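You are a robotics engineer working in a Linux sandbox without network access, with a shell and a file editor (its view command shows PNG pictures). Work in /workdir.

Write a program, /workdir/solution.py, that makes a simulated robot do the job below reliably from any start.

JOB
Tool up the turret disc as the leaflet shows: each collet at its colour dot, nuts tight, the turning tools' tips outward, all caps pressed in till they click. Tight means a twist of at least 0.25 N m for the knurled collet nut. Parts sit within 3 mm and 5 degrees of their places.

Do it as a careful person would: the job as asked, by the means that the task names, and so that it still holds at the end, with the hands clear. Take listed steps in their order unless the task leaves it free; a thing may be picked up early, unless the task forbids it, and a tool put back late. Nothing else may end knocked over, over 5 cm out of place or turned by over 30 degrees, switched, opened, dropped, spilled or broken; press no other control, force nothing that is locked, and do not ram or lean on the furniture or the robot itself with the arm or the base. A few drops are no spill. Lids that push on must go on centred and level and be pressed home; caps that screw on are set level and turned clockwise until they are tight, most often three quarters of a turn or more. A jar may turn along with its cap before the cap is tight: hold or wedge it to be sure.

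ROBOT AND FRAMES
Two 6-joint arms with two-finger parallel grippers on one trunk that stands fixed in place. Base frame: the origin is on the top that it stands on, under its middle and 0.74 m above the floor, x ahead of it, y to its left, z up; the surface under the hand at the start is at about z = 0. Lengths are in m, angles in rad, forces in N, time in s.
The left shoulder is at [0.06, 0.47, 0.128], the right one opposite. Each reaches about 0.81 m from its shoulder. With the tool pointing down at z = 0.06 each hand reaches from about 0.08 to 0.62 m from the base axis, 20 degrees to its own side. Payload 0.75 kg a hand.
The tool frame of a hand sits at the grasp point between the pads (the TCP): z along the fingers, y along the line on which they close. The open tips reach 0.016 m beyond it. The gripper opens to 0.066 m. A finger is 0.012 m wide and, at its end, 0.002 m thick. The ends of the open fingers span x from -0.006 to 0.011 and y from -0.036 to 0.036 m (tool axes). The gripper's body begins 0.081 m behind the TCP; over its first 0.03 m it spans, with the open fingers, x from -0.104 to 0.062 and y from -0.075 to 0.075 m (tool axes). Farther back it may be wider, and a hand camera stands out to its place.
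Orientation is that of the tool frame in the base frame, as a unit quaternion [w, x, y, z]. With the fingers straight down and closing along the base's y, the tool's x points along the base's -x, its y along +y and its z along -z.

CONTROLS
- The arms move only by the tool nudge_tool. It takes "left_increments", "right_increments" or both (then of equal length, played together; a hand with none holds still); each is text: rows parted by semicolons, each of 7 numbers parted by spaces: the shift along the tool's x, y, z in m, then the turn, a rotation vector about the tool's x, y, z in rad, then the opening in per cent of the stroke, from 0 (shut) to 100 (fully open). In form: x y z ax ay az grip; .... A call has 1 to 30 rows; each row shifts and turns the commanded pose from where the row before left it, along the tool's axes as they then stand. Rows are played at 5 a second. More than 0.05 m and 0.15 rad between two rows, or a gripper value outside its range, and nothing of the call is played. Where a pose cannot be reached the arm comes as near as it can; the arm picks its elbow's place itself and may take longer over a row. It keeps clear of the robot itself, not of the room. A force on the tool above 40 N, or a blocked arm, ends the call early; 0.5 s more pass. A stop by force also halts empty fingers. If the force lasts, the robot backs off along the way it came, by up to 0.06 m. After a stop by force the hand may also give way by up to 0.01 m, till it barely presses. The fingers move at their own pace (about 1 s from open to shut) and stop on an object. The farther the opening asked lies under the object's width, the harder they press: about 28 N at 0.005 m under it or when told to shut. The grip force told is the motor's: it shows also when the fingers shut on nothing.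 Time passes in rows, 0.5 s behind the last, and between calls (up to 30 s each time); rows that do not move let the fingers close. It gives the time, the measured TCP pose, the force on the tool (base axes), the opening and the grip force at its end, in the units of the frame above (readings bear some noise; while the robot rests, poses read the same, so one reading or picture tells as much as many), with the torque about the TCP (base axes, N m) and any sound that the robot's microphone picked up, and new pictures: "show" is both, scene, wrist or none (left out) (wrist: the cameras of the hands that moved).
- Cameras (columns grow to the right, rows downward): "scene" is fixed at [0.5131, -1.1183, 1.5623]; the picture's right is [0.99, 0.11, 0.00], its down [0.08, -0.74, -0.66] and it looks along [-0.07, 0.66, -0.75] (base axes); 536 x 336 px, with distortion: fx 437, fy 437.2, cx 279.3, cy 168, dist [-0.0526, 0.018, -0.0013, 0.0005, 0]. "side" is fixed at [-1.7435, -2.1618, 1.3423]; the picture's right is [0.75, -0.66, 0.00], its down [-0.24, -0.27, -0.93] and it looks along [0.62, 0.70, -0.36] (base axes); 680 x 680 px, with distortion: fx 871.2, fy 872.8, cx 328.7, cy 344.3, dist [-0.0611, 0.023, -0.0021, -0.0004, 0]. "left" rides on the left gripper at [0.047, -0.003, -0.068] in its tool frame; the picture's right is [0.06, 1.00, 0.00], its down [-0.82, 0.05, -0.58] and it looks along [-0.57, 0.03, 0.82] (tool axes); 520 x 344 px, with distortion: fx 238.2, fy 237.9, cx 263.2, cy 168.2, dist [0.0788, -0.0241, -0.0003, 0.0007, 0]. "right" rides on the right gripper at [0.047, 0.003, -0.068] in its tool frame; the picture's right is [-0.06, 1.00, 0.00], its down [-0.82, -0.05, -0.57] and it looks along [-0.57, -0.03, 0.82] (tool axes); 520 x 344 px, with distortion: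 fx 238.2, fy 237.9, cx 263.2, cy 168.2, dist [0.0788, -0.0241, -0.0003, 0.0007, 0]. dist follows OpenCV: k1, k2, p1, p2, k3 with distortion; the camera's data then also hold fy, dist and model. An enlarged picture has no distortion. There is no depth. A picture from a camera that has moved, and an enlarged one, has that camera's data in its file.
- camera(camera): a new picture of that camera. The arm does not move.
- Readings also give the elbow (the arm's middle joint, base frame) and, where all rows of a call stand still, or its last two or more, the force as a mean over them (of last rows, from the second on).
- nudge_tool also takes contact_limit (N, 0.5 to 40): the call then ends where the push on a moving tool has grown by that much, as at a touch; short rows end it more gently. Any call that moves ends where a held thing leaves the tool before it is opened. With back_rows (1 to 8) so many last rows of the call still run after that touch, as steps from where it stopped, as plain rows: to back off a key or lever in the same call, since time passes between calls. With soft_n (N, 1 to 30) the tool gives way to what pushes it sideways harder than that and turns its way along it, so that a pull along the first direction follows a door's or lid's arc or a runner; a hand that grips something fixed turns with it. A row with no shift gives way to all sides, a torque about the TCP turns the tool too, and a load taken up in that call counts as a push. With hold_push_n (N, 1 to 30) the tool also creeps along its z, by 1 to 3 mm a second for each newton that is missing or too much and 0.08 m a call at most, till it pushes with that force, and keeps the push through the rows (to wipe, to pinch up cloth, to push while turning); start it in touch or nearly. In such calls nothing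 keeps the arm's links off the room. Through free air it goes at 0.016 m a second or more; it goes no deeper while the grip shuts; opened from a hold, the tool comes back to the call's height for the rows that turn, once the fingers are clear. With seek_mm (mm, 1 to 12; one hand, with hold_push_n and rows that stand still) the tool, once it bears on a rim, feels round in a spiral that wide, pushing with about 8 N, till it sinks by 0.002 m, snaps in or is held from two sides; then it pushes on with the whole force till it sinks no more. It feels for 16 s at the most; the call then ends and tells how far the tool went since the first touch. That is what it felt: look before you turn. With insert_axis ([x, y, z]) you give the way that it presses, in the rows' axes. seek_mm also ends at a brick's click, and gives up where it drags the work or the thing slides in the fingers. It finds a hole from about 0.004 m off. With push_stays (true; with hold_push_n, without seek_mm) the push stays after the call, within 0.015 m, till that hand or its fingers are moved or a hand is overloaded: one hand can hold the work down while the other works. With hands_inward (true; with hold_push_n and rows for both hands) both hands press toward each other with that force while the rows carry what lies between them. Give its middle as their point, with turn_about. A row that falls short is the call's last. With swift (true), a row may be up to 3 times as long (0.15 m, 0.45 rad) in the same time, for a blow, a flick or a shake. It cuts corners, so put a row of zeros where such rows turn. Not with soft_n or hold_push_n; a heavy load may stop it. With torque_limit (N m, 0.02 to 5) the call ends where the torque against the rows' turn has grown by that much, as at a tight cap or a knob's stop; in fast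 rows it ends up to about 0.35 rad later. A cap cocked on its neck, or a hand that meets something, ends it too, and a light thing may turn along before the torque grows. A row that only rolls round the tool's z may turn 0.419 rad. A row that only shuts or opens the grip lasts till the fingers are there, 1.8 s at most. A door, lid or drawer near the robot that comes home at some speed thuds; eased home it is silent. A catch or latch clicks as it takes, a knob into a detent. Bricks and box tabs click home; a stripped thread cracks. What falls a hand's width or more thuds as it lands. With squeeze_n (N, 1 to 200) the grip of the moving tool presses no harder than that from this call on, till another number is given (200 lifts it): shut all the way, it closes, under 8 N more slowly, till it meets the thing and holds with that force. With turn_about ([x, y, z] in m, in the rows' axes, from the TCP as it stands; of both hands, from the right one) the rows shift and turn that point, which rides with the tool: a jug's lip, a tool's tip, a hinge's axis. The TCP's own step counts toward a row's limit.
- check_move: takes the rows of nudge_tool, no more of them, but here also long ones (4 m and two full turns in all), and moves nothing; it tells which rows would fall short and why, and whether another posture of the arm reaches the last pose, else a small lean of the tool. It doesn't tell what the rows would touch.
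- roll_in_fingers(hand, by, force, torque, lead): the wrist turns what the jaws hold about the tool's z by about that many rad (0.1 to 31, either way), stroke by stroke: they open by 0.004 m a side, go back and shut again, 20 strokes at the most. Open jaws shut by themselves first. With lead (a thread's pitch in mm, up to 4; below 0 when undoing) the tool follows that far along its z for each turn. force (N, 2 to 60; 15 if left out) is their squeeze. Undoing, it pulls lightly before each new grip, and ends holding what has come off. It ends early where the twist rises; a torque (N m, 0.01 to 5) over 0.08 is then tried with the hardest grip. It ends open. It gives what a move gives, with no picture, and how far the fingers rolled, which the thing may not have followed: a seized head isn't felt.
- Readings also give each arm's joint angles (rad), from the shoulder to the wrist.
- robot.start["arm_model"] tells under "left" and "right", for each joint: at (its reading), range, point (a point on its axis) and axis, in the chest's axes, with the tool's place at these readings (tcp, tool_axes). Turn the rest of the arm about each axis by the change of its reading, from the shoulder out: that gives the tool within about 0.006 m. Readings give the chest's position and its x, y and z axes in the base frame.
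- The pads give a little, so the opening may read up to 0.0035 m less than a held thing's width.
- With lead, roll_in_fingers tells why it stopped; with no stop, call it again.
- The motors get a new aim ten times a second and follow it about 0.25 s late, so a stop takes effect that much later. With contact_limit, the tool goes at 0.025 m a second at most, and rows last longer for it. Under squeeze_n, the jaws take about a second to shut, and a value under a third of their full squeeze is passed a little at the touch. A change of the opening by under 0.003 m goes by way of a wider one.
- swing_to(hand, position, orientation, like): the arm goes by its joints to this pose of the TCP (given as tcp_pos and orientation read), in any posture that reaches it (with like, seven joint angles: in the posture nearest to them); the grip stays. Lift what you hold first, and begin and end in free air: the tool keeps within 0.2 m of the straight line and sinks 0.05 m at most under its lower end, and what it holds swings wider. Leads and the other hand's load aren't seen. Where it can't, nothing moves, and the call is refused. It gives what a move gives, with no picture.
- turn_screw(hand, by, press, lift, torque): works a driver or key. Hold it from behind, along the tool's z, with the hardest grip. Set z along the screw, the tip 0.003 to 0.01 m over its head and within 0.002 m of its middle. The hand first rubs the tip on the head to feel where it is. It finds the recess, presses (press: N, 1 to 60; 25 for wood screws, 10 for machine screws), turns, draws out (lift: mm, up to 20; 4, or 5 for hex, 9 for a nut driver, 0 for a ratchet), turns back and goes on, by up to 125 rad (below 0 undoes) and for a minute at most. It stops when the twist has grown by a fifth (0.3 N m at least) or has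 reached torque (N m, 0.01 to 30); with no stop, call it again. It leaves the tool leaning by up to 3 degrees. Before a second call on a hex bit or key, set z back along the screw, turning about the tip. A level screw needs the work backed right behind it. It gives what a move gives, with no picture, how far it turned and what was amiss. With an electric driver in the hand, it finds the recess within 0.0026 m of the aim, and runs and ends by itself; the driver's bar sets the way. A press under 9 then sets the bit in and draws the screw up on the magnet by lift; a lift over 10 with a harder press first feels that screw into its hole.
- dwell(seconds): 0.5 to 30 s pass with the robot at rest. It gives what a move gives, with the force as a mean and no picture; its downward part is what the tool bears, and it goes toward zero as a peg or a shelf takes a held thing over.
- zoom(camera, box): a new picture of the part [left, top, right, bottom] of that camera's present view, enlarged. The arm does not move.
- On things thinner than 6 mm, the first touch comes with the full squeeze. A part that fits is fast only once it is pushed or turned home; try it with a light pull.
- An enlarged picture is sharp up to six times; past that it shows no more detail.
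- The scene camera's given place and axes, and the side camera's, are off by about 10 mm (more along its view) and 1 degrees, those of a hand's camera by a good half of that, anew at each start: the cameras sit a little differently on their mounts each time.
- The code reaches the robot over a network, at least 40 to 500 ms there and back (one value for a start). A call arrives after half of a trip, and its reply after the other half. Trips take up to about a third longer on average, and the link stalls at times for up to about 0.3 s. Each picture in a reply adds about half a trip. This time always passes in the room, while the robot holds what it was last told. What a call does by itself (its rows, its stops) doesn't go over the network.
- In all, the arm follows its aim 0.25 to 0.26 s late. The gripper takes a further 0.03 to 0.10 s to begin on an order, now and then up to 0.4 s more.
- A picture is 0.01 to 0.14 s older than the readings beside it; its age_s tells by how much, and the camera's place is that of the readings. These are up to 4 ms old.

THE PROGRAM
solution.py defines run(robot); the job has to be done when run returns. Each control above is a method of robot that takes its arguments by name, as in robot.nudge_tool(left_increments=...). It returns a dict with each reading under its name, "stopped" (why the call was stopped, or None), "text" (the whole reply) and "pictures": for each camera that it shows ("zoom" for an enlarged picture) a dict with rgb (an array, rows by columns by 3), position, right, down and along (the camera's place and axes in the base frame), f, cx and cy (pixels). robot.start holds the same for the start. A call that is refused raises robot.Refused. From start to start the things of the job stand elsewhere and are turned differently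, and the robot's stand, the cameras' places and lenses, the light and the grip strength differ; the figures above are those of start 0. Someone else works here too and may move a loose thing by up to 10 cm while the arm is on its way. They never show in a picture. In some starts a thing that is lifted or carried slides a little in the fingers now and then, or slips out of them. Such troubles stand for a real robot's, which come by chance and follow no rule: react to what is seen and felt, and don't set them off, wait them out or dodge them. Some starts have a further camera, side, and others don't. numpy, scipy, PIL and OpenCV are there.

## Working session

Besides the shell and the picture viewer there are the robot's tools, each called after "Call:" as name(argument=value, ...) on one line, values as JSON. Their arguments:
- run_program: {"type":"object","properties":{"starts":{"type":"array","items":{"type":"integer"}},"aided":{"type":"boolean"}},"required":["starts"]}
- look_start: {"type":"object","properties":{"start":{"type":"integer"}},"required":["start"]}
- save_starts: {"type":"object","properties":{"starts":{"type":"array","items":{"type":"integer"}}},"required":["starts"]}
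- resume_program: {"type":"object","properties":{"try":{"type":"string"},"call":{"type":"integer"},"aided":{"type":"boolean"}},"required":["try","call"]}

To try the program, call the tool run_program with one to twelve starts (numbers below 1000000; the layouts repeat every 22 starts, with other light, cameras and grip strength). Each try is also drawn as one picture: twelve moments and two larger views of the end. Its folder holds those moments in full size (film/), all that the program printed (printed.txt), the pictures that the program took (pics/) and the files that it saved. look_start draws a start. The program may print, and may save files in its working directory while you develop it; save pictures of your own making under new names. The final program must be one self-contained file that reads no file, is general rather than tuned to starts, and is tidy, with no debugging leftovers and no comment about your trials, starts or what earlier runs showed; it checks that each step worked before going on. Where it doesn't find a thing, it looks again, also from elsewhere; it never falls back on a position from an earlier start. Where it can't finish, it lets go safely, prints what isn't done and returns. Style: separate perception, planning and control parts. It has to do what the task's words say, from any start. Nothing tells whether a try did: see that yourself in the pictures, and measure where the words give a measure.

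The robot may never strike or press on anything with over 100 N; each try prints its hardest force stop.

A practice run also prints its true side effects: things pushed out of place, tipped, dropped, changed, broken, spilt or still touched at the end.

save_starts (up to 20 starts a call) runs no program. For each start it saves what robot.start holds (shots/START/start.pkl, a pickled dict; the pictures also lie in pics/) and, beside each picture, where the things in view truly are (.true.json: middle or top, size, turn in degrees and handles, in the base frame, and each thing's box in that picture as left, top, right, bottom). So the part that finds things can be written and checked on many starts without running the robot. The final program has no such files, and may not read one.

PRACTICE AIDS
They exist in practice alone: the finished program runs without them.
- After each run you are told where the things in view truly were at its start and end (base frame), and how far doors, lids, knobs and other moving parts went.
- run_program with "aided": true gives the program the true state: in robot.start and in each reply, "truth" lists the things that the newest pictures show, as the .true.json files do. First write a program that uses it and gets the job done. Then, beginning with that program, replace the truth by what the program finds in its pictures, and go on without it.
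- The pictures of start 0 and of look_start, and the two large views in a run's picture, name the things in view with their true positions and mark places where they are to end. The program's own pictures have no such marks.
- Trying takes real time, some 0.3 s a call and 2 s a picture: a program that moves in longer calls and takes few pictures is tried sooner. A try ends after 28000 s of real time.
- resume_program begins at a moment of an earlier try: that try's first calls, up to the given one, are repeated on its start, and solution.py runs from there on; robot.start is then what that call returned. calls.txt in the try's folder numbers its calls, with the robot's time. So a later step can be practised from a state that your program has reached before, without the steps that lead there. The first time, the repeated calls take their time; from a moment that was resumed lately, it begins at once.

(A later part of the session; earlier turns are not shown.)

```bash
cd /workdir; cat src/j_tracking.py src/p_arm.py src/o_strokes.py
```

```text
# =============================================================================
# Perception: keeping track of a part in close views
# =============================================================================

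def sight_resting(world, view, thing):
    """The (score, pose) of a thing that should still be about where it was, though it may have tipped over."""
    spread = [4 * MM, 4 * MM, 0.4 * MM, 0.5 * DEG, 0.5 * DEG, 5 * DEG]
    search = Search(world, [view], thing)
    guesses = [thing.frame, search.slide(thing.shape, thing.frame, [view], 8 * MM)[1]]
    score, frame = search.judge(thing.kind, guesses, [view], (4, 3, 2, 1, 0.7), spread, known=True)
    if score < 0.55 and not world.rack_round(frame):
        tipped = search.identify(thing.kind, thing.middle * (1, 1, 0) + UP * world.ground(thing.middle))
        if tipped[0] > max(1.2 * score, Search.PLAIN):
            return tipped
    return score, frame


def between_fingers(grip, grasp):
    """The part's pose in the tool as shut fingers allow it: it can only slide and pivot between them."""
    return twist(untwist(grip @ grasp.frame) * (1, 0, 1, 0, 1, 0)) @ inverse(grasp.frame)


def sight_held(view, tool, shape, grip):
    """Fit a held part, allowing that it has slid or pivoted between the fingers."""
    def best_of(start, moves, reaches):
        slips = [shift(*offset * MM) @ PAD @ turn(Y_AXIS, angle * DEG) @ inverse(PAD) for offset, angle in moves]
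        return max((fit_pose(shape, tool @ slip @ start, [view], np.array(reaches) * MM,
                             [1.5 * MM, 0.7 * MM, 1.5 * MM, 0.5 * DEG, 2 * DEG, 0.7 * DEG], tool[:3, :3])
                    for slip in slips), key=lambda fit: fit.support - 6 * shape.moved(tool @ start, fit.frame))

    fine, down = (2, 1.4, 1, 0.7, 0.5), -tool[2, :3] * (1, 0, 1)
    near = [(offset, 0) for offset in np.vstack([np.zeros(3), np.eye(3), -np.eye(3)]) * (1.5, 1.5, 2)]
    best = best_of(grip, near, fine)
    far = itertools.product((0, 4, 8, -4), (0, 7, -7, 15, -15, 25, -25)) if best.support < 0.5 else ((4, 0), (8, 0))
    other = best_of(grip, [(down * depth, angle) for depth, angle in far], (3, *fine))
    if best.support < 0.5:
        other = best_of(inverse(tool) @ other.frame, near, fine)
    return other if other.support > 1.15 * best.support else best


def sight_seated(world, views, thing, guesses, floor):
    """The (score, pose) of a part that is on its seat's axis, near one of these poses and most likely the first."""
    search, spread = Search(world, views, thing, floor=floor), [0.6 * MM, 0.6 * MM, 1.5 * MM, DEG, DEG, 2 * DEG]
    results = [search.judge(thing.kind, [guess], views, (2.5, 2, 1.4, 1, 0.7), spread, known=True) for guess in guesses]
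    return max(results, key=lambda result: result[0] * (1.1 if result is results[0] else 1))


def sight_fixed(world, view, thing, frame):
    """Fit a thing on the disc, or the disc itself, for the small error of the arm's present posture."""
    return fit_pose(thing.shape, frame, [view], np.array([3, 2, 1.5, 1, 0.7]) * MM,
                    [1.5 * MM, 1.5 * MM, MM, 0.25 * DEG, 0.25 * DEG, 0.3 * DEG], others=world.bodies(thing))


def sight_offered(view, thing, hand, tool):
    """Fit a part that the other hand holds out."""
    return fit_pose(thing.shape, thing.frame, [view], np.array([5, 4, 3, 2, 1.4, 1, 0.7]) * MM,
                    [2 * MM] * 3 + [1 * DEG] * 3, others=[(hand, tool)])
# =============================================================================
# Control: one arm
# =============================================================================

class Trouble(Exception):
    """A step did not go as it should; spot is where things may no longer be as they were seen."""

    def __init__(self, message, spot=None):
        super().__init__(message)
        self.spot = spot


class GiveUp(Exception):
    """The job cannot be finished."""


def rows_through(poses):
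    """Steps along the tool's own axes that lead through the poses, none of them too long for a row."""
    steps = []
    for a, b in zip(poses, poses[1:]):
        whole = untwist(inverse(a) @ b)
        count = math.ceil(max(np.linalg.norm(whole[:3]) / 0.048, np.linalg.norm(whole[3:]) / 0.145, 1))
        steps += [untwist(inverse(blend(a, b, k / count)) @ blend(a, b, (k + 1) / count)) for k in range(count)]
    return steps


class Link:
    """The robot, and its latest reply."""

    def __init__(self, robot):
        self.robot = robot
        self.reply = robot.start
        self.snaps = 0

    def call(self, control, **arguments):
        try:
            reply = getattr(self.robot, control)(**arguments)
        except self.robot.Refused as refusal:
            raise Trouble(f"{control} was refused: {refusal}") from refusal
        self.reply = {**self.reply, **reply}
        self.snaps += "snap" in str(reply.get("heard"))
        return reply


class Arm:
    STROKE = 66.0
    TOUCH = 4.5   # a force that tells a touch from the joints' friction

    def __init__(self, link, side):
        self.link, self.side = link, side
        self.chain = Chain(link.reply, side)
        self.command = self.joints   # the joint angles that the motors aim at, less the arm's sag
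        self.opening = self.STROKE
        self.lens = HandView(link.reply["pictures"][side], self.chain, link.reply)
        self.held = None    # the thing in the fingers
        self.grasp = None   # how it was meant to be held
        self.grip = None    # its pose in the tool's frame
        self.sure = False   # whether that pose was plainly seen

    @property
    def reading(self):
        return self.chain.read_tool(self.link.reply)

    @property
    def joints(self):
        return self.chain.joints_for(self.reading)

    @property
    def tool(self):
        """Where the tool truly is."""
        return self.chain.true_tool(self.reading, self.joints)

    @property
    def idle_command(self):
        """The command, as far as the joints' play accounts for it."""
        play = self.chain.play(self.joints)
        return self.joints + np.clip(self.command - self.joints, -play, play)

    @property
    def push(self):
        """How much farther than that the command lies beyond the tool."""
        return (self.chain.links(self.command)[2] - self.chain.links(self.idle_command)[2])[:3, 3]

    @property
    def gap(self):
        return self.link.reply[self.side + "_finger_gap"] / MM

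    @property
    def force(self):
        return np.array(self.link.reply[self.side + "_wrist_force"])

    @property
    def torque(self):
        return np.array(self.link.reply[self.side + "_wrist_torque"])

    def moving_bodies(self):
        hand = (hand_shape(round(self.gap)), np.eye(4))
        return [hand, (self.held.shape, self.grip)] if self.held else [hand]

    def send(self, steps, **options):
        """Play steps of the tool, each along its own axes; returns the last reply."""
        opening = min(100.0, 100 * self.opening / self.STROKE)
        rows = [" ".join(f"{value:.6f}" for value in (*step, opening)) for step in steps]
        for first in range(0, len(rows), 30):
            last = first + 30 >= len(rows)
            arguments = {**options, "show": options.get("show", "none") if last else "none"}
            reply = self.link.call("nudge_tool", **{self.side + "_increments": ";".join(rows[first:first + 30])}, **arguments)
            if reply["stopped"]:
                self.command = self.joints
                break
        if self.held:
            self.held.frame = self.tool @ self.grip
            if self.gap < self.grasp.width - 6 or "left the tool" in (reply["stopped"] or ""):
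                thing, self.held = self.held, None
                thing.frame = shift(z=-thing.frame[2, 3]) @ thing.frame
                raise Trouble(f"the {thing.kind.name} slipped from the {self.side} hand", thing.middle)
        return reply

    def rest(self, rows=1, **options):
        return self.send([np.zeros(6)] * rows, **options)

    def set_opening(self, opening, **options):
        self.opening = opening
        return self.rest(**options)

    def move(self, waypoints, straight=False, speed=0.2, near=False, **options):
        """Go through true tool poses, by straight lines or by the joints, allowing for the joints' play.

        What the arm falls short by is put down to its sag, unless it is near things that it may touch.
        """
        chain = self.chain
        before, lead, steps = self.joints, self.idle_command - self.joints, []
        for waypoint in waypoints:
            goal = chain.joints_for(chain.reading_for(waypoint))
            swing, play = np.abs(goal - before), chain.play(goal)
            way = np.sign(goal - before) * (swing > 0.12 * play)
            lead = np.where(way != 0, way * np.clip(np.maximum(way * lead, 0.4 * swing), 0.3 * play, play), lead)
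            steps += self.steps_between(self.command, before + lead, goal + lead, straight, speed)
            if waypoint is not waypoints[-1]:
                steps.append(np.zeros(6))
            before, self.command = goal, goal + lead
        reply = self.send(steps, **options)
        if not near and not reply["stopped"]:
            self.command = np.where(swing > 0.05, self.joints + lead, self.idle_command)
        return reply

    def steps_between(self, command, a, b, straight, speed):
        """Rows that take the command, which is now near the joint angles a, from there to b."""
        start, end = self.chain.links(a)[2], self.chain.links(b)[2]
        turning = max(0.55 * np.abs(b - a).max(), np.linalg.norm(rotvec(start[:3, :3].T @ end[:3, :3])))
        caution = 1 + ramp(self.chain.stretch(np.array([start, end])).max(), 0.93, 0.96)
        count = max(1, math.ceil(caution * max(turning / 0.089, np.linalg.norm((end - start)[:3, 3]) / speed * 5)))
        times = np.linspace(0, 1, count + 1)[1:]
        shares = times - 0.6 * np.sin(2 * math.pi * times) / (2 * math.pi)
        poses = [blend(start, end, share) if straight else self.chain.links(a + (b - a) * share)[2] for share in shares]
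        return rows_through([self.chain.links(command)[2]] + poses)

    def steer(self, motion):
        """Move the command by a motion given in the base frame; returns whether nothing stopped the arm."""
        command = self.chain.links(self.command)[2]
        self.command = self.chain.joints_for(motion @ command)
        return not self.send(rows_through([command, motion @ command]))["stopped"]

    def nudge(self, offset):
        return self.steer(shift(*offset))

    def held_back(self, way, give):
        """Whether something keeps the tool from following its command along a way, by more than give."""
        return self.push @ way > give + (0 if self.force @ way < -self.TOUCH else 0.01)

    def relax(self):
        """Take off whatever push the arm exerts."""
        if np.linalg.norm(self.push) > 1.5 * MM:
            self.nudge(-self.push)

    def glide(self, target, way, point=(0, 0, 0), step=0.012, give=5 * MM, guided=False):
        """Go along a line till a point that rides with the tool is level with its place in the target pose.

        Each step also mends the point's error across the line, unless the tool is left to whatever guides it.
        Returns False, with the push taken off, where something holds the tool back by more than give.
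        """
        error = apply(target, point) - apply(self.tool, point)
        for _ in range(math.ceil(error @ way / step) + 8):
            short = error @ way
            if short < 0.5 * MM:
                break
            free = self.nudge((error - way * short) * (not guided) + way * min(step, short + 0.5 * MM))
            error = apply(target, point) - apply(self.tool, point)
            if not free or self.held_back(way, give):
                self.relax()
                break
        return error @ way < 2.5 * MM

    def view(self):
        reply = self.link.call("camera", camera=self.side)
        return HandView(reply["pictures"][self.side], self.chain, self.link.reply)

    def zoom(self, points, most=6.0):
        """An enlarged view that holds the points."""
        pixels = self.lens.project(apply(inverse(self.tool @ self.chain.true_mount()), points))
        reply = self.link.call("zoom", camera=self.side, box=self.lens.box_round(pixels, most))
        return HandView(reply["pictures"]["zoom"], self.chain, self.link.reply)


class Crew:
    """Both arms, moving among the things of the world and keeping out of each other's way."""

    def __init__(self, robot):
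        self.link = Link(robot)
        self.arms = [Arm(self.link, side) for side in ("left", "right")]
        self.world = World([arm.chain for arm in self.arms])
        self.lowest = VANTAGE_HEIGHT - 0.035   # travel stays this high till the table's things are known

    def other(self, arm):
        return self.arms[1 - self.arms.index(arm)]

    def arm_for(self, hold):
        return next(arm for arm in self.arms if arm.chain is hold.chain)

    def travel(self, arm, goal):
        """Move an arm to a pose, round the things and the other hand."""
        other = self.other(arm)
        bodies = self.world.bodies(arm.held) + [(hand_shape(round(other.gap)), other.tool)]
        path = plan_path(arm.chain, Obstacles(bodies), arm.moving_bodies(), arm.tool, goal, self.lowest)
        if path is None:
            raise Trouble(f"the {arm.side} arm has no clear way")
        reply = arm.move(path)
        if reply["stopped"]:
            raise Trouble(f"the {arm.side} arm was stopped on its way: {reply['stopped']}", arm.tool[:3, 3])

    def park(self, arm):
        if np.linalg.norm(arm.tool[:3, 3] - vantage(arm.chain, 0.2)[:3, 3]) > 0.03:
            self.travel(arm, vantage(arm.chain, 0.2))

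    def go(self, arm, goal):
        """Move an arm to a pose, with the other one out of the way."""
        other = self.other(arm)
        if (other.tool[1, 3] - goal[1, 3]) * np.sign(other.chain.shoulder[1]) < 0.4 or abs(other.tool[1, 3]) < 0.3:
            self.park(other)
        self.travel(arm, goal)
# =============================================================================
# Planning: turning a nut
# =============================================================================

STROKE_STEP = 15 * DEG


def plan_stroke(chains, obstacles, frame):
    """The best chain, and its run of tool poses clockwise round a seated nut; (None, None) if no hand gets at it."""
    best = (np.inf, None, None)
    for pitch, chain in itertools.product(sorted(range(-35, 36, 5), key=abs), chains):
        if 0.08 * abs(pitch) > best[0]:
            break
        grasp = pitched(17 * MM, 0, pitch * DEG, 7 * MM) @ shift(2 * MM)
        tools = np.array([frame @ turn(UP, -k * STROKE_STEP) @ grasp for k in range(24)])
        costs = np.maximum(chain.strain(tools), chain.strain(tools @ shift(z=-BACK_OFF * 0.7)))
        for k in np.flatnonzero(np.isfinite(costs)):
            room = obstacles.clearance_along(hand_at(NUT_OPENING), way_in(tools[k]))
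            costs[k] += 1.5 * ramp(room, 8 * MM, 2 * MM) if room > 2 * MM else np.inf
        joints = chain.joints_for(tools)
        for first, count in itertools.product(range(24), range(3, 16)):
            run = np.arange(first, first + count) % 24
            cost = 0.08 * abs(pitch) + costs[run].max() + 12 / (count - 1)
            if cost < best[0] and np.abs(np.diff(joints[run], axis=0)).max() < 0.45:
                best = (cost, chain, tools[run])
    return best[1:]


def stroke_from(tool, tools):
    """Waypoints, a quarter turn apart at most, from where the tool is on a run of poses to its end."""
    here = np.argmin([abs(wrap(heading(other) - heading(tool))) for other in tools])
    return list(tools[np.linspace(here, len(tools) - 1, (len(tools) - here) // 7 + 2)[1:].round().astype(int)])
```

```bash
cd /workdir; cat src/q_scout.py src/r_handling.py
```

```text
# =============================================================================
# Control: looking about
# =============================================================================

class Scout:
    """Takes the hands' cameras round the table and keeps the world up to date."""

    def __init__(self, crew):
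        self.crew, self.world = crew, crew.world
        self.eyes = []       # where the present search has looked from
        self.overview = []   # the wide views that the survey starts from

    def tour(self, arm, places, stops, *apart_from):
        """Bring an arm to one good viewpoint after another; yields its lookout at each."""
        lookout = Lookout(arm.lens, places, self.world.bodies(*apart_from), self.eyes)
        for _ in range(stops):
            tool = lookout.next(arm.tool)
            if tool is None:
                return
            self.crew.go(arm, tool)
            if arm.opening < arm.STROKE:
                arm.set_opening(arm.STROKE)
            yield lookout

    def share(self, spots):
        """For each empty hand, the spots that lie nearer to it than to another."""
        arms = [arm for arm in self.crew.arms if not arm.held]
        nearest = np.argmin([np.linalg.norm(spots - arm.chain.shoulder, axis=1) for arm in arms], axis=0)
        return [(arm, nearest == i) for i, arm in enumerate(arms) if (nearest == i).any()]

    def sweep(self, stops, near=None, within=None):
        """Wide views that cover the table as far as the arms reach, or a part of it."""
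        spots = self.world.grid[::8, ::8][self.world.on_table[::8, ::8]]
        spots = spots[np.linalg.norm(spots - near * (1, 1, 0), axis=1) < within] if near is not None else spots
        spots = spots + UP * (self.world.ground(spots) + 0.02)[:, None]
        views = []
        for arm, mine in self.share(spots):
            mine &= np.linalg.norm(spots - arm.chain.shoulder, axis=1) < 0.7
            if mine.any():
                for lookout in self.tour(arm, spots[mine, None], stops):
                    views.append(arm.view())
                    if lookout.wanted.max() < 0.15:
                        break
        return views

    def close_ups(self, spots, radius=0.045, *apart_from):
        """Enlarged views of each spot, from two sides at least."""
        spots, views = np.array(spots), []
        for arm, mine in self.share(spots):
            places = np.array([ring_round(spot, radius) for spot in spots[mine]])
            counts = np.zeros(len(places))
            for lookout in self.tour(arm, places, 2 + len(places), *apart_from):
                due = (lookout.seen > 0.2 * lookout.seen.max()) & (counts < 2)
                while due.any():
                    views.append(arm.zoom(places[np.argmax(due * lookout.seen)], 3.5))
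                    shown = views[-1].shows(views[-1].pixels(places.reshape(-1, 3))).reshape(len(places), -1).all(axis=1)
                    shown[np.argmax(due * lookout.seen)] = True
                    counts += shown & due
                    due &= ~shown
                lookout.wanted = (counts < 2) / (1 + 0.5 * counts)
        return views

    def calibrate(self):
        """Sweep the table, and learn the arms' errors from the disc; returns the views."""
        survey = Survey(self.world, [arm.chain for arm in self.crew.arms])
        for arm in self.crew.arms:
            arm.move([shift(z=VANTAGE_HEIGHT - arm.tool[2, 3]) @ arm.tool], straight=True)
        views = self.sweep(12)
        for arm in self.crew.arms:
            survey.learn_camera([view for view in views if view.chain is arm.chain])
        survey.find_disc(views)
        for arm in self.crew.arms if survey.disc else ():
            arm.lens.relocate()
            views += [arm.view() for _ in self.tour(arm, [ring_round(survey.disc.frame[:3, 3] + UP * 0.02, 0.06)], 6)]
        if not survey.find_disc(views):
            self.eyes += [view.frame[:3, 3] for view in views]
            raise Trouble("the disc was not seen by both hands")
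        survey.refine(views)
        return views

    def survey(self):
        """Find everything that the job needs, and what stands in its way."""
        if not self.overview:
            self.overview = self.calibrate()
            self.world.find_table(self.overview)
        self.take_stock(self.overview)
        self.hunt(PARTS, 1)
        self.overview = []
        return True

    def missing(self, kinds):
        return list((Counter(kinds) - Counter(thing.kind for thing in self.world.things)).elements())

    def hunt(self, kinds, rounds):
        """Search the whole table, from new viewpoints each round, while one of these things is lacking."""
        for _ in range(rounds):
            if self.missing(kinds):
                self.take_stock(self.sweep(14))

    def look_again(self, spot):
        """Forget the loose things round a spot, and find them anew."""
        held = [arm.held for arm in self.crew.arms]
        stale = [thing for thing in self.world.things if thing.kind in (*PARTS, PLATE, RACK) and not thing.fitted
                 and thing not in held and np.linalg.norm((thing.middle - spot)[:2]) < 0.11 + thing.shape.radius]
        stale += [thing for thing in self.world.things if self.world.rack_round(thing.frame) in stale and thing not in held]
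        views = self.sweep(6, spot, 0.22)
        self.world.things = [thing for thing in self.world.things if thing not in stale]
        self.take_stock(views, spot, 0.35)

    def take_stock(self, views, near=None, within=None):
        """Find whatever the world lacks, starting from these wide views."""
        for kind in self.missing([LEAFLET, PLATE, RACK]):
            if not Search(self.world, views).find([kind])[0]:
                views += self.sweep(8)
                Search(self.world, views).find([kind])
        self.crew.lowest = TRAVEL_HEIGHT
        for rack in self.world.all_of(RACK):
            if self.missing(RACKED) and (near is None or np.linalg.norm(rack.middle - near) < within):
                close = self.close_ups(apply(rack.frame, [(0, y, 0.015) for y in (-0.07, 0, 0.07)]), 0.055)
                Search(self.world, close).find_racked(self.missing(RACKED), rack)
                views += close
        if self.missing(PARTS):
            views += self.find(self.missing(PARTS), views, near, within)
        self.eyes = self.eyes + [view.frame[:3, 3] for view in views] if self.missing(PARTS) else []

    def find(self, kinds, views, near=None, within=None):
        """Search wide views for things, and enter those that close-ups bear out; returns the close-ups."""
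        sighted, doubtful = Search(self.world, views).find(kinds, near, within)
        spots = [thing.middle for thing in sighted]
        for _, kind, frame in doubtful:
            spot = apply(frame, kind.shape.middle)
            if len(spots) < len(kinds) + 1 and all(np.linalg.norm(spot - other) > 0.03 for other in spots):
                spots.append(spot)
        close = self.close_ups(spots, 0.045, *sighted) if spots else []
        self.world.things = [thing for thing in self.world.things if thing not in sighted]
        if close:
            Search(self.world, close).find(kinds, near, within)
        return close
# =============================================================================
# Control: taking, passing on and letting go
# =============================================================================

class Handler:
    PRESENT, HELD = 0.33, 0.35

    def __init__(self, crew):
        self.crew, self.world = crew, crew.world

    def pick(self, thing, hold):
        """Take a thing from where it rests and lift it clear, unless it turns out to need another grasp."""
        arm = self.crew.arm_for(hold)
        thing.frame, arm.opening = hold.frame, hold.opening
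        self.crew.go(arm, hold.tool @ shift(z=-BACK_OFF))
        self.confirm(arm, thing)
        if thing.shape.moved(hold.frame, thing.frame) > 7 * MM:
            return
        obstacles = Obstacles(self.world.bodies(thing))
        rise = next((z for z in (0.04, 0.06) if obstacles.clearance(thing.shape, shift(z=z) @ thing.frame) > 4 * MM), 0.08)
        self.grab(arm, thing, hold.grasp)
        self.take_up(arm, thing, hold.grasp)
        if not arm.glide(shift(z=rise) @ arm.tool, UP, step=0.014, give=0.03):
            raise Trouble(f"the {thing.kind.name} does not come up")

    def confirm(self, arm, thing):
        view = arm.zoom(apply(thing.frame, thing.shape.middle + 1.3 * (thing.shape.corners - thing.shape.middle)), 4)
        score, frame = sight_resting(self.world, view, thing)
        if score < self.PRESENT:
            raise Trouble(f"the {thing.kind.name} is not where it was seen", thing.middle)
        thing.frame = frame

    def grab(self, arm, thing, grasp):
        """Bring the open fingers round a thing and shut them."""
        self.reach(arm, thing, thing.frame @ grasp.frame)
        self.shut(arm, thing, grasp.width)

    @staticmethod
    def reach(arm, thing, tool):
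        arm.move([tool @ shift(z=-0.026)], straight=True, speed=0.1)
        if not arm.glide(tool @ shift(z=-MM), tool[:3, 2], PAD[:3, 3], step=6 * MM, give=7 * MM):
            raise Trouble(f"something keeps the {arm.side} hand from the {thing.kind.name}", thing.middle)

    @staticmethod
    def shut(arm, thing, width):
        arm.set_opening(0)
        if not -4 < arm.gap - width < 2:
            raise Trouble(f"the fingers shut to {arm.gap:.0f} mm on the {thing.kind.name}", thing.middle)

    @staticmethod
    def take_up(arm, thing, grasp):
        arm.held, arm.grasp = thing, grasp._replace(held=True)
        arm.grip = between_fingers(inverse(arm.tool) @ thing.frame, grasp)

    def check_grip(self, arm):
        """Look how the held part sits in the fingers."""
        thing = arm.held
        view = arm.zoom(apply(thing.frame, thing.shape.corners), 4)
        fit = sight_held(view, arm.tool, thing.shape, between_fingers(arm.grip, arm.grasp))
        arm.grip, arm.sure, thing.frame = inverse(arm.tool) @ fit.frame, fit.support > self.HELD, fit.frame

    @staticmethod
    def let_go(arm, opening, back_off=True):
        """Open the fingers and draw the hand back."""
        arm.held = None
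        arm.set_opening(opening)
        if back_off:
            tool = arm.tool
            arm.glide(tool @ shift(z=-0.03), -tool[:3, 2], step=0.016, give=0.02)
            arm.move([tool @ shift(z=-BACK_OFF)], straight=True, speed=0.12)

    def draw_clear(self, arm):
        """Take a hand that is among the things, or at the other hand, out the way it came."""
        other = self.crew.other(arm)
        bodies = self.world.bodies(arm.held) + ([] if arm.held else [(hand_shape(round(other.gap)), other.tool)])
        cramped = Obstacles(bodies).clearance_along(arm.moving_bodies(), [arm.tool]) < 0.015
        if arm.held and cramped:
            arm.glide(shift(z=0.04) @ arm.tool, UP, give=0.03)
        elif not arm.held and (cramped or arm.opening == 0):
            self.let_go(arm, arm.opening or min(arm.STROKE, arm.gap + 12), cramped)

    def set_down(self, hold):
        """Put the held part on the table."""
        arm = self.crew.arm_for(hold)
        self.crew.go(arm, raised(arm.chain, shift(z=0.02) @ hold.frame @ inverse(arm.grip), RUN_UP))
        self.check_grip(arm)
        tool, thing = hold.frame @ inverse(arm.grip), arm.held
        arm.move([shift(z=0.02) @ tool], straight=True, speed=0.07)
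        arm.glide(shift(z=4 * MM) @ tool, -UP, step=6 * MM)
        arm.glide(shift(z=-4 * MM) @ tool, -UP, step=4 * MM, give=4 * MM, guided=True)
        arm.relax()
        if arm.tool[2, 3] > tool[2, 3] + 5 * MM:
            raise Trouble(f"something lies where the {thing.kind.name} was to be put down", thing.middle)
        thing.frame = shift(*(thing.frame - hold.frame)[:2, 3]) @ hold.frame
        self.let_go(arm, hold.opening)

    def hand_over(self, giving, taking):
        """Pass the held part to the other hand."""
        giver, taker = self.crew.arm_for(giving), self.crew.arm_for(taking)
        thing = giver.held
        self.crew.go(giver, giving.tool)
        self.check_grip(giver)
        taker.opening = taking.opening
        self.crew.travel(taker, thing.frame @ taking.grasp.frame @ shift(z=-BACK_OFF))
        view = taker.zoom(apply(thing.frame, thing.shape.corners), 4)
        thing.frame = sight_offered(view, thing, giver.moving_bodies()[0][0], giver.tool).frame
        self.grab(taker, thing, taking.grasp)
        self.take_up(taker, thing, taking.grasp)
        self.let_go(giver, giving.opening)
        self.crew.park(giver)
```

```bash
cd /workdir; cat src/s_fitter.py src/t_job.py
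```

```text
# =============================================================================
# Control: seating the parts
# =============================================================================

class Fitter:
    """Does one step's work at the disc."""

    # Where each attempt aims, in millimetres off the seat as it is seen: along the fingers' width, and their stroke.
    PROBES = [(0.3, 0), (0.3, 0), (-1, 0), (1.5, 0), (0.3, 0), (0.3, 1.3), (0.3, -1.3), (-2.3, 0), (2.6, 0)]
    GENTLE = 8
    CAP_PUSH = 28
    FLUSH = 4
    TIGHT = 0.33
    SEEN, LIKELY, SURE = 0.3, 0.27, 0.38

    def __init__(self, crew, scout, handler, step):
        self.crew, self.world, self.scout, self.handler, self.step = crew, crew.world, scout, handler, step
        self.disc = self.world.all_of(DISC)[0]
        self.place = self.disc.frame @ step.place
        self.mouth = -np.inf if step.over else self.place[2, 3] + step.entry * MM   # the part is hidden below this

    def fitted(self, kind):
        """The thing of a kind that is already fitted at this step's station, or None."""
        return next((thing for thing in self.world.all_of(kind)
                     if thing.fitted and np.linalg.norm((thing.frame - self.place)[:2, 3]) < 0.01), None)

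    def sight_seat(self, arm):
        """The small motion from where the seat is held to be to where this hand sees it."""
        error = sight_fixed(self.world, arm.view(), self.disc, self.disc.frame).frame @ inverse(self.disc.frame)
        if self.step.seat is not DISC:
            seat = self.fitted(self.step.seat)
            view = arm.zoom(apply(seat.frame, seat.shape.corners[seat.shape.corners[:, 2] > 0.02]), 4)
            fit = sight_fixed(self.world, view, seat, error @ seat.frame)
            if fit.support > self.SEEN:
                error = fit.frame @ inverse(seat.frame)
        return error

    def above(self, arm, target, height):
        """The tool's pose with the held part that many millimetres over the target."""
        return shift(z=height * MM) @ target @ inverse(arm.grip)

    def insert(self, hold):
        """Put the held part in its seat, unless it has moved so in the fingers that its way must be planned anew."""
        arm, step = self.crew.arm_for(hold), self.step
        thing, planned, hover = arm.held, arm.grip, step.entry + step.over + HOVER
        self.place = shift(z=(self.place - hold.frame)[2, 3]) @ hold.frame
        self.crew.go(arm, raised(arm.chain, self.above(arm, self.place, hover), RUN_UP))
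        snaps = self.crew.link.snaps
        for probe in self.PROBES:
            self.handler.check_grip(arm)
            if thing.shape.moved(planned, arm.grip) > 7 * MM:
                return
            arm.move([self.above(arm, self.place, hover)], straight=True, speed=0.07)
            if self.lower(arm, probe) or self.crew.link.snaps > snaps:
                break
            arm.relax()
            arm.glide(self.above(arm, self.place, hover - 14), UP, step=0.014, give=0.03)
            arm.move([raised(arm.chain, self.above(arm, self.place, hover), RUN_UP)], straight=True, speed=0.1)
        else:
            raise Trouble(f"the {thing.kind.name} does not go in")
        if step.kind in CAPS:
            self.press(arm, snaps)
        arm.relax()
        reached = (thing.frame - self.place)[2, 3] / MM
        thing.frame = self.place
        self.handler.let_go(arm, hold.opening)
        if step.kind in CAPS:
            self.snap_in(arm, thing, snaps)
        elif self.inspect(arm, thing, step.proud, reached) > step.proud + self.FLUSH:
            raise Trouble(f"the {thing.kind.name} has not gone all the way in")
        thing.frame, thing.fitted = self.place, True

    def lower(self, arm, probe):
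        """Let the held part down into its seat, aiming off by the probe; whether it went in."""
        step, foot, across = self.step, arm.grip[:3, 3], arm.tool[:3, 1]
        target = shift(*(probe[0] * np.cross(across, UP) + probe[1] * across) * MM) @ self.sight_seat(arm) @ self.place
        if step.over and not arm.glide(self.above(arm, target, step.entry + 14), -UP, foot, 7 * MM):
            return False
        arm.glide(self.above(arm, target, step.entry + 2), -UP, foot, 4 * MM)
        return np.linalg.norm((arm.held.frame - target)[:2, 3]) < 1.8 * MM and self.sink(arm, target)

    def sink(self, arm, target):
        """Go down till the held part is home, resists, or is pushed aside; whether it is well inside its seat."""
        step, limit = self.step, np.clip(arm.force[2], 0, 8) + self.GENTLE
        for count in range(16):
            offset = (arm.held.frame - target)[:3, 3] / MM
            height, astray = offset[2], np.linalg.norm(offset[:2]) > 3
            if height < step.proud + 1 or astray or arm.force[2] > limit or arm.held_back(-UP, 6 * MM):
                break
            stride = min(4 if height > step.entry - 4 else 8, height - step.proud + 1)
            if not arm.nudge(-np.r_[offset[:2] * (count == 0), stride] * MM):
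                return False
        inside = step.entry - 2.5 if step.kind in CAPS else max(step.proud + 2.5, (0.6 if arm.sure else 0.3) * step.entry)
        return not astray and height < inside

    def press(self, arm, snaps):
        """Push straight down, harder and harder, until there is a click."""
        for _ in range(9):
            if self.crew.link.snaps > snaps or arm.force[2] > self.CAP_PUSH or not arm.nudge(-UP * 5 * MM):
                break

    def snap_in(self, arm, thing, snaps):
        """Press on a cap with shut fingers until it has clicked."""
        for _ in range(3):
            if self.crew.link.snaps > snaps:
                return
            start, axes = arm.tool, arm.tool[:3, :3]
            self.inspect(arm, thing, self.step.proud, self.step.entry)
            self.crew.go(arm, start)
            tips = finger_shape(0).corners @ axes.T
            lowest = tips[tips[:, 2] < tips[:, 2].min() + 2 * MM].mean(axis=0)
            tool = pose(apply(thing.frame, (0, 0, thing.shape.bounds[1, 2])) - lowest, axes)
            arm.set_opening(0)
            arm.move([shift(z=0.02) @ tool], straight=True, speed=0.1)
            arm.glide(tool, -UP, step=5 * MM)
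            self.press(arm, snaps)
            arm.glide(shift(z=0.03) @ tool, UP, step=0.016, give=0.02)
            arm.opening = arm.STROKE
            arm.move([tool @ shift(z=-BACK_OFF)], straight=True, speed=0.1)
        if self.crew.link.snaps == snaps:
            raise Trouble(f"the {thing.kind.name} does not click in")

    def inspect(self, arm, thing, expected, highest):
        """Look that the part stands on its seat's axis; returns how many millimetres it is above its place."""
        guesses = [shift(z=height * MM) @ self.place for height in (expected, *np.arange(0, highest + 3, 4))]
        view = arm.zoom(np.vstack([apply(frame, thing.shape.corners * (1.3, 1.3, 1)) for frame in guesses]), 4)
        score, frame = sight_seated(self.world, [view], thing, guesses, self.mouth)
        if score < self.SURE or abs(self.height_of(frame) - expected) > self.FLUSH:
            score, frame = max((score, frame), self.look_round(thing, guesses), key=lambda seen: seen[0])
        if score < self.LIKELY:
            thing.fitted = False
            raise Trouble(f"the {thing.kind.name} is not in its seat", thing.middle)
        thing.frame = frame
        return self.height_of(frame)

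    def look_round(self, thing, guesses):
        views = self.scout.close_ups([apply(self.place, thing.shape.middle)], 0.045, thing)
        return sight_seated(self.world, views, thing, guesses, self.mouth)

    def search_seat(self):
        """Look whether a part that was lost sight of has got into this seat; returns whether it is home there."""
        step, thing = self.step, Thing(self.step.kind, self.place)
        score, thing.frame = self.look_round(thing, [shift(z=z * MM) @ self.place for z in np.arange(step.proud, step.entry, 4)])
        if score > self.SURE:
            self.world.things.append(thing)
            if step.kind not in CAPS and self.height_of(thing.frame) < step.proud + self.FLUSH:
                thing.frame, thing.fitted = self.place, True
        return thing.fitted

    def height_of(self, frame):
        middle = self.step.kind.shape.middle
        return (apply(frame, middle) - apply(self.place, middle))[2] / MM

    def tighten(self, nut):
        """Screw a nut down, stroke by stroke, until it is tight."""
        chain, tools = plan_stroke([arm.chain for arm in self.crew.arms], Obstacles(self.world.bodies(nut)), self.place)
        if chain is None:
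            raise Trouble("no hand gets at the nut")
        arm = next(arm for arm in self.crew.arms if arm.chain is chain)
        self.crew.go(arm, tools[0] @ shift(z=-BACK_OFF))
        height = np.clip(self.inspect(arm, nut, self.step.proud, self.step.proud), 0, self.step.proud)
        arm.opening = NUT_OPENING
        self.crew.go(arm, shift(z=height * MM) @ tools[0] @ shift(z=-BACK_OFF))
        self.handler.reach(arm, nut, shift(z=height * MM) @ tools[0])
        turns, friction = (len(tools) - 1) * STROKE_STEP / (2 * math.pi), [0.1]
        for _ in range(math.ceil(5.5 / turns)):
            self.handler.shut(arm, nut, NUT.bands[0].width)
            height = max(0.0, height - NUT_LEAD * turns)
            stroke = stroke_from(arm.tool, shift(z=(height - 2) * MM) @ tools)
            resists = arm.move(stroke, straight=True, near=True, torque_limit=0.3)["stopped"]
            friction += [] if resists else [arm.torque[2]]
            arm.set_opening(NUT_OPENING)
            arm.move(stroke_from(arm.tool, shift(z=height * MM) @ tools[::-1]), straight=True)
            if resists and self.wrench(arm, nut, np.median(friction)):
                break
        else:
            raise Trouble("the nut does not come tight")
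        arm.relax()
        self.handler.let_go(arm, NUT_OPENING)
        if self.inspect(arm, nut, 0, self.step.proud) > self.FLUSH:
            raise Trouble("the nut binds before it is down")
        nut.frame = self.place

    def wrench(self, arm, nut, friction):
        """Twist the nut on by small steps; whether it holds against the twist that makes it tight."""
        self.handler.shut(arm, nut, NUT.bands[0].width)
        axis, most = shift(*apply(arm.tool, PAD[:3, 3])), 0.0
        for _ in range(12):
            arm.steer(axis @ turn(UP, -0.04) @ inverse(axis))
            most = max(most, arm.torque[2] - friction)
            if most > self.TIGHT + 0.07:
                break
        return most > self.TIGHT
# =============================================================================
# The job
# =============================================================================

class Job:
    ATTEMPTS = 16

    def __init__(self, crew):
        self.crew, self.world = crew, crew.world
        self.chains = [arm.chain for arm in crew.arms]
        self.scout, self.handler = Scout(crew), Handler(crew)
        self.to_do = list(STEPS)
        self.holds = []   # what the hands are trying just now

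    @staticmethod
    def source(arm):
        return InHand(arm.chain, arm.held.kind, arm.grasp._replace(frame=inverse(arm.grip)))

    def loose(self, kind):
        return [thing for thing in self.world.all_of(kind) if not thing.fitted]

    def fetch(self, step):
        """Pick up the part that can best be brought to the step's seat."""
        if not self.loose(step.kind):
            self.scout.hunt([step.kind] * (len(self.world.all_of(step.kind)) + 1), 4)
        if not self.loose(step.kind):
            raise GiveUp(f"no {step.kind.name} was found")
        thing, route = choose_part(self.world, self.chains, step, self.loose(step.kind))
        if route.cost == np.inf:
            raise Trouble(f"no hand can get at the {step.kind.name}", thing.middle)
        self.holds = [route.start]
        self.handler.pick(thing, route.start)

    def carry_on(self, fitter, arm):
        """Take the held part one leg further."""
        thing = arm.held
        route = Router(self.world, self.chains, fitter.step, thing).onward(self.source(arm))
        self.holds = [hold for hold in (route.end, route.taker) if hold.chain]
        if route.way == "seat":
            fitter.insert(route.end)
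        elif route.way == "air":
            self.handler.hand_over(route.end, route.taker)
        elif route.way:
            self.handler.set_down(route.end)
            if route.way == "anyhow" or not arm.sure:
                self.scout.look_again(thing.middle)
        else:
            raise Trouble(f"there is no way on for the {thing.kind.name}")

    def advance(self, step):
        """Do the next piece of a step's work; returns whether the step is done."""
        fitter = Fitter(self.crew, self.scout, self.handler, step)
        thing, arm = fitter.fitted(step.kind), next((arm for arm in self.crew.arms if arm.held), None)
        self.holds = []
        if thing and step.kind is NUT:
            fitter.tighten(thing)
        elif arm:
            self.carry_on(fitter, arm)
        elif not thing and not (step.kind in self.scout.missing(PARTS) and fitter.search_seat()):
            self.fetch(step)
        return thing is not None

    def recover(self, trouble):
        """Draw the hands clear, and look again where things may have changed."""
        self.world.setbacks += [hold.tool for hold in self.holds]
        self.holds = []
        for arm in sorted(self.crew.arms, key=lambda arm: arm.held is not None):
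            self.handler.draw_clear(arm)
        if trouble.spot is not None:
            self.scout.look_again(trouble.spot)

    def persist(self, what, attempt):
        """Repeat an attempt, recovering from what goes wrong, until it says that it is done."""
        self.world.setbacks, pending = [], None
        for _ in range(self.ATTEMPTS):
            try:
                if pending:
                    self.recover(pending)
                pending = None
                if attempt():
                    return
            except Trouble as trouble:
                print(f"{what}: {trouble}")
                pending = trouble
        raise GiveUp(f"too much went wrong with {what}")

    def work(self):
        self.persist("the survey", self.scout.survey)
        while self.to_do:
            self.persist(self.to_do[0], lambda: self.advance(self.to_do[0]))
            del self.to_do[0]

    def withdraw(self):
        """Put down whatever is held, and take the hands clear."""
        for arm in sorted(self.crew.arms, key=lambda arm: arm.held is None):
            self.handler.draw_clear(arm)
            if arm.held:
                router, source = Router(self.world, self.chains, self.to_do[0], arm.held), self.source(arm)
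                route = cheapest([router.aside([source]), router.anyhow(source)])
                if route.cost == np.inf:
                    raise Trouble(f"there is no safe place for the {arm.held.kind.name}")
                self.handler.set_down(route.end)
            self.crew.park(arm)
        return True


def run(robot):
    job = Job(Crew(robot))
    try:
        job.work()
    except (GiveUp, ArithmeticError, LookupError, ValueError) as reason:
        print(f"Stopped: {reason}")
    try:
        job.persist("clearing the hands", job.withdraw)
    except GiveUp as reason:
        print(f"Stopped: {reason}")
    print("Not done: " + "; ".join(map(str, job.to_do)) if job.to_do else "The disc is tooled up.")
```

```bash
cd /workdir; cat src/i_survey.py src/m_lookout.py src/k_clearance.py; cat tmp/t72.py
```

```text
class Survey:
    """Makes sense of the first pictures: calibrates the arms and finds the fixtures."""

    def __init__(self, world, chains):
        self.world, self.chains = world, chains
        self.calibration = Calibration(chains)
        self.disc = next(iter(world.all_of(DISC)), None)
        self.used = set()

    def learn_camera(self, views):
        """Take a hand camera's colour cast from the table and its seat on the mount from the fingers."""
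        chain = views[0].chain
        teal = np.vstack([view.table_colour() for view in views])
        chain.camera_gains = TABLE_COLOUR / np.median(teal, axis=0).astype(np.float32)
        steady = copy.copy(views[0])
        steady.__dict__ = {name: value for name, value in vars(steady).items() if name not in vars(View)}
        steady.rgb = np.median([view.rgb for view in views], axis=0).astype(np.uint8)
        steady.blocked = np.zeros_like(steady.blocked)
        fingers, tool = finger_shape(round(steady.gap / MM, 1)), steady.frame @ inverse(chain.true_mount())
        fits = [fit_pose(fingers, tool @ shift(x, y, z), [steady], np.array([6, 4, 3, 2, 1, 0.6, 0.6]) * MM,
                         [6 * MM] * 3 + [0.5 * DEG] * 3, prior=tool)
                for x, y, z in np.vstack([np.zeros(3), np.eye(3), -np.eye(3)]) * (6 * MM, 6 * MM, 10 * MM)]
        fit = max(fits, key=lambda fit: fit.support)
        if fit.support > 0.5:
            self.calibration.add(steady, None, fit)
        chain.calibrated = True

    def update(self, views):
        self.calibration.solve()
        for view in views:
            view.relocate()

    def find_disc(self, views):
        """Add the views that show the disc's three dots; returns whether both arms have seen it."""
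        self.update(views)
        for view in views:
            fit = None if view in self.used else find_disc_in(view)
            if fit:
                self.disc = self.disc or self.world.add(DISC, fit.frame)
                self.calibration.add(view, self.disc, fit)
                self.used.add(view)
        self.update(views)
        return {view.chain for view in self.used} == set(self.chains)

    def refine(self, views):
        """Add the views that show only a part of the disc."""
        for view in views:
            if view not in self.used:
                fit = fit_pose(DISC.shape, self.disc.frame, [view], np.array([10, 7, 5, 3, 2]) * MM, [0.01] * 3 + [0.03] * 3)
                if fit.support > 0.45 and fit.seen > 120:
                    self.calibration.add(view, self.disc, fit)
                    self.used.add(view)
        self.update(views)
# =============================================================================
# Planning: where to look from
# =============================================================================

VANTAGE_HEIGHT = 0.31


def vantage(chain, reach, azimuth=0, pitch=0, roll=0):
    """A tool pose well above everything on the table; the angles are in degrees."""
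    return (shift(*chain.shoulder[:2]) @ turn(UP, azimuth * DEG) @ shift(reach, 0, VANTAGE_HEIGHT)
            @ turn(Y_AXIS, -pitch * DEG) @ turn(UP, roll * DEG) @ POINTING_DOWN)


@lru_cache(maxsize=None)
def vantages(chain):
    grid = itertools.product((0.15, 0.22, 0.3, 0.38, 0.45, 0.52), range(-105, 106, 15), (-20, -5, 10, 25), range(-90, 91, 45))
    tools = np.array([vantage(chain, *values) for values in grid])
    return tools[(chain.strain(tools) < 2) & (np.abs(tools[:, 1, 3]) < 0.72) & (tools[:, 0, 3] > 0.03)]


def ring_round(spot, radius):
    return spot + np.pad(regular(6, radius), ((0, 0), (0, 1)))


class Lookout:
    """Chooses poses from which a hand's camera shows some places, each time from a new side.

    lens is any view of that camera with open fingers. A place is a few points that are to be seen together.
    stale lists points that were looked from in vain.
    """

    def __init__(self, lens, places, bodies, stale=()):
        self.chain, self.places, self.bodies = lens.chain, np.array(places), bodies
        self.obstacles = Obstacles(bodies)
        self.tools = vantages(self.chain)
        self.joints = self.chain.joints_for(self.tools)
        cameras = self.tools @ self.chain.true_mount()
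        self.eyes = cameras[:, :3, 3]
        spots = (self.places.reshape(-1, 3) - self.eyes[:, None]) @ cameras[:, :3, :3]
        shown = lens.shows(lens.project(spots).reshape(-1, 2), border=14) & (spots[..., 2].ravel() > 0.1)
        offsets = self.places.mean(axis=1) - self.eyes[:, None]
        self.rays = unit(offsets)
        self.merits = (shown.reshape(len(self.tools), len(self.places), -1).all(axis=2) * self.rays[..., 2] ** 2
                       * (0.33 / np.linalg.norm(offsets, axis=-1)) ** 2)
        self.merits /= 1 + np.exp(-np.square((self.eyes[:, None] - np.reshape(stale, (-1, 3))) / 0.06).sum(axis=2)).sum(axis=1)[:, None]
        self.wanted = np.ones(len(self.places))
        self.checked = set()

    def check(self, i):
        self.checked.add(i)
        self.merits[i] *= self.obstacles.clearance(hand_shape(66), self.tools[i]) > 0.025
        for shape, frame in self.bodies:
            back = inverse(frame)
            hidden = shape.hides(apply(back, self.places.reshape(-1, 3)), apply(back, self.eyes[i]))
            self.merits[i] *= 1 - hidden.reshape(len(self.places), -1).mean(axis=1)

    def next(self, tool):
        """The best pose to look from next, or None."""
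        travel = 1 + 0.15 * np.abs(self.joints - self.chain.joints_for(tool)).max(axis=1)
        while True:
            gains = self.merits @ self.wanted / travel
            best = gains.argmax()
            if gains[best] < 0.01:
                return None
            if best in self.checked:
                break
            self.check(best)
        self.seen = self.merits[best].copy()
        self.wanted *= np.exp(-2.5 * self.seen)
        self.merits *= 1 - (self.seen > 0) * np.exp(-np.square(self.rays - self.rays[best]).sum(axis=-1) / 0.12)
        return self.tools[best]
# =============================================================================
# Planning: clearance and paths
# =============================================================================

ROOMY = 0.03
TRAVEL_HEIGHT = 0.095


class Obstacles:
    """The table, the given (shape, pose) bodies, and tool poses that have not worked."""

    def __init__(self, bodies, table=True, setbacks=()):
        self.table, self.setbacks = table, setbacks
        self.bodies = [(shape, inverse(frame), apply(frame, shape.skin)) for shape, frame in bodies]
        self.centres = np.array([apply(frame, shape.middle) for shape, frame in bodies]).reshape(-1, 3)
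        self.radii = np.array([shape.radius for shape, _ in bodies])

    def clearance(self, shape, frame):
        """The smallest gap between a shape and the obstacles, counted up to ROOMY."""
        corners, back = apply(frame, shape.corners), inverse(frame)
        gap = min(ROOMY, corners[:, 2].min()) if self.table else ROOMY
        bounds = shape.distance_to(apply(back, self.centres)) - self.radii
        for i in np.argsort(bounds):
            if bounds[i] > gap or gap < -ROOMY / 10:
                break
            other, into, skin = self.bodies[i]
            local = apply(back, skin)
            local = local[((local > shape.bounds[0] - gap) & (local < shape.bounds[1] + gap)).all(axis=1)]
            gap = min(gap, other.distance_to(apply(into, corners)).min(), shape.distance_to(local).min(initial=gap))
        return gap

    def wariness(self, tools):
        """A cost for each tool pose that is like one that has not worked."""
        costs = np.zeros(len(tools))
        for failed in self.setbacks:
            local = inverse(failed) @ tools
            costs += 2 * ((np.linalg.norm(local[:, :3, 3], axis=1) < 0.02) & (local[:, 2, 2] > 0.95) & (local[:, 1, 1] > 0.8))
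        return costs

    def clearance_along(self, moving, tools):
        """The smallest gap over some tool poses; moving lists (shape, pose in the tool)."""
        gap = ROOMY
        for tool in tools:
            for shape, frame in moving:
                gap = min(gap, self.clearance(shape, tool @ frame))
            if gap < 0:
                break
        return gap


def line(start, end, step=0.012):
    count = int(np.linalg.norm(end[:3, 3] - start[:3, 3]) / step) + 2
    return [blend(start, end, share) for share in np.linspace(0, 1, count)]


def arc(chain, start, end, step=0.06):
    """Tool poses on the way that the joints take from one pose to another."""
    a, b = chain.joints_for(start), chain.joints_for(end)
    count = int((np.abs(b - a) * (1, 1, 0.8, 0.5, 0.5, 0.3)).max() / step) + 2
    return [chain.links(q)[2] for q in np.linspace(a, b, count)]


def raised(chain, tool, height):
    """The pose lifted, and drawn in toward the shoulder as far as the arm's length needs."""
    longest = np.clip(chain.stretch(tool), 0.935, 0.97)
    tool = shift(z=height) @ tool
    inward = unit((chain.shoulder - tool[:3, 3]) * (1, 1, 0))
    for _ in range(50):
        if chain.stretch(tool) > longest:
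            tool = shift(*inward * 5 * MM) @ tool
    return tool


def plan_path(chain, obstacles, moving, start, end, lowest):
    """Waypoints, joined by joint moves, that lead from start to end with room to spare; or None.

    All but short ways keep the hand and its load above the given height.
    """
    at_ends = np.array([min(0.018, obstacles.clearance_along(moving, [tool])) for tool in (start, end)])

    def is_clear(a, b, share=1.0):
        for tool in arc(chain, a, b)[1:]:
            away = np.array([np.linalg.norm(tool[:3, 3] - place[:3, 3]) for place in (start, end)])
            need = min(0.018, *(at_ends - 0.2 * np.abs(at_ends) - MM + 0.1 * away))
            if obstacles.clearance_along(moving, [tool]) < min(need, share * need):
                return False
        return True

    def above(tool, level):
        rise = level - min(apply(tool @ frame, shape.corners)[:, 2].min() for shape, frame in moving)
        return [raised(chain, tool, rise)] if rise > 0.01 else []

    if np.abs(chain.joints_for(start) - chain.joints_for(end)).max() < 0.2 and is_clear(start, end):
        return [end]
    for share, level in itertools.product((1, 0.4, 0.1), (lowest, 0.14, 0.19, 0.24, 0.29)):
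        out, back = above(start, max(level, lowest)), above(end, max(level, lowest))
        between = (start[:3, 3] + end[:3, 3]) / 2
        upright = raised(chain, pose(between * (1, 1, 0), POINTING_DOWN[:3, :3]), level + 0.1)
        for stops in (out + back, out + [upright] + back):
            if all(is_clear(p, q, share) for p, q in zip([start] + stops, stops + [end])):
                return stops + [end]
    return None
exec(open('/workdir/tmp/rv.py').read())
np.set_printoptions(precision=1,suppress=True,linewidth=200)
def replay(name,verbose=True):
    R=Run(name); final={k:c.errors.copy() for k,c in R.chains.items()}
    for c in R.chains.values(): c.errors=np.zeros(18); c.calibrated=False; c.camera_gains=np.ones(3,np.float32)
    first=min([n for n in R.files if R.log[n][1]=='zoom'])
    ns=[n for n in sorted(R.files) if n<first and R.log[n][1]=='camera']; sides=[R.side(n)[0] for n in ns]
    runs=[list(g) for k,g in itertools.groupby(ns,key=R.side)]
    W=World(R.chains.values()); S=Survey(W,list(R.chains.values()))
    views=[R.view(n) for n in runs[0]+runs[1]]
    for c in R.chains.values(): S.learn_camera([v for v in views if v.chain is c])
    S.find_disc(views); views+=[R.view(n) for n in runs[2]+runs[3][:6]]; S.find_disc(views); S.refine(views)
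    return R,S,views,final
if __name__=='__main__':
  for name in sys.argv[1:]:
    R,S,views,final=replay(name); print(name,S.disc.frame[:3,3]*1000)
    for k,c in R.chains.items(): print('  ',c.errors[:6]/DEG,c.errors[6:12]/DEG,c.errors[12:15]/MM,c.errors[15:]/DEG,'same' if np.allclose(c.errors,final[k],atol=2e-3) else 'DIFF')
    for s in S.calibration.sightings:
        v,th,back,root=s; vals=np.r_[v.chain.errors,[*th.frame[:3,3],heading(th.frame)] if th else []]
        m=Calibration.misfit(s,vals); raw=np.linalg.solve(root,m); print('    ',v.chain.side[0],'disc' if th else 'fing','chi %.0f'%(m@m),raw[:3]/MM,raw[3:]/DEG,v.joints/DEG)
```

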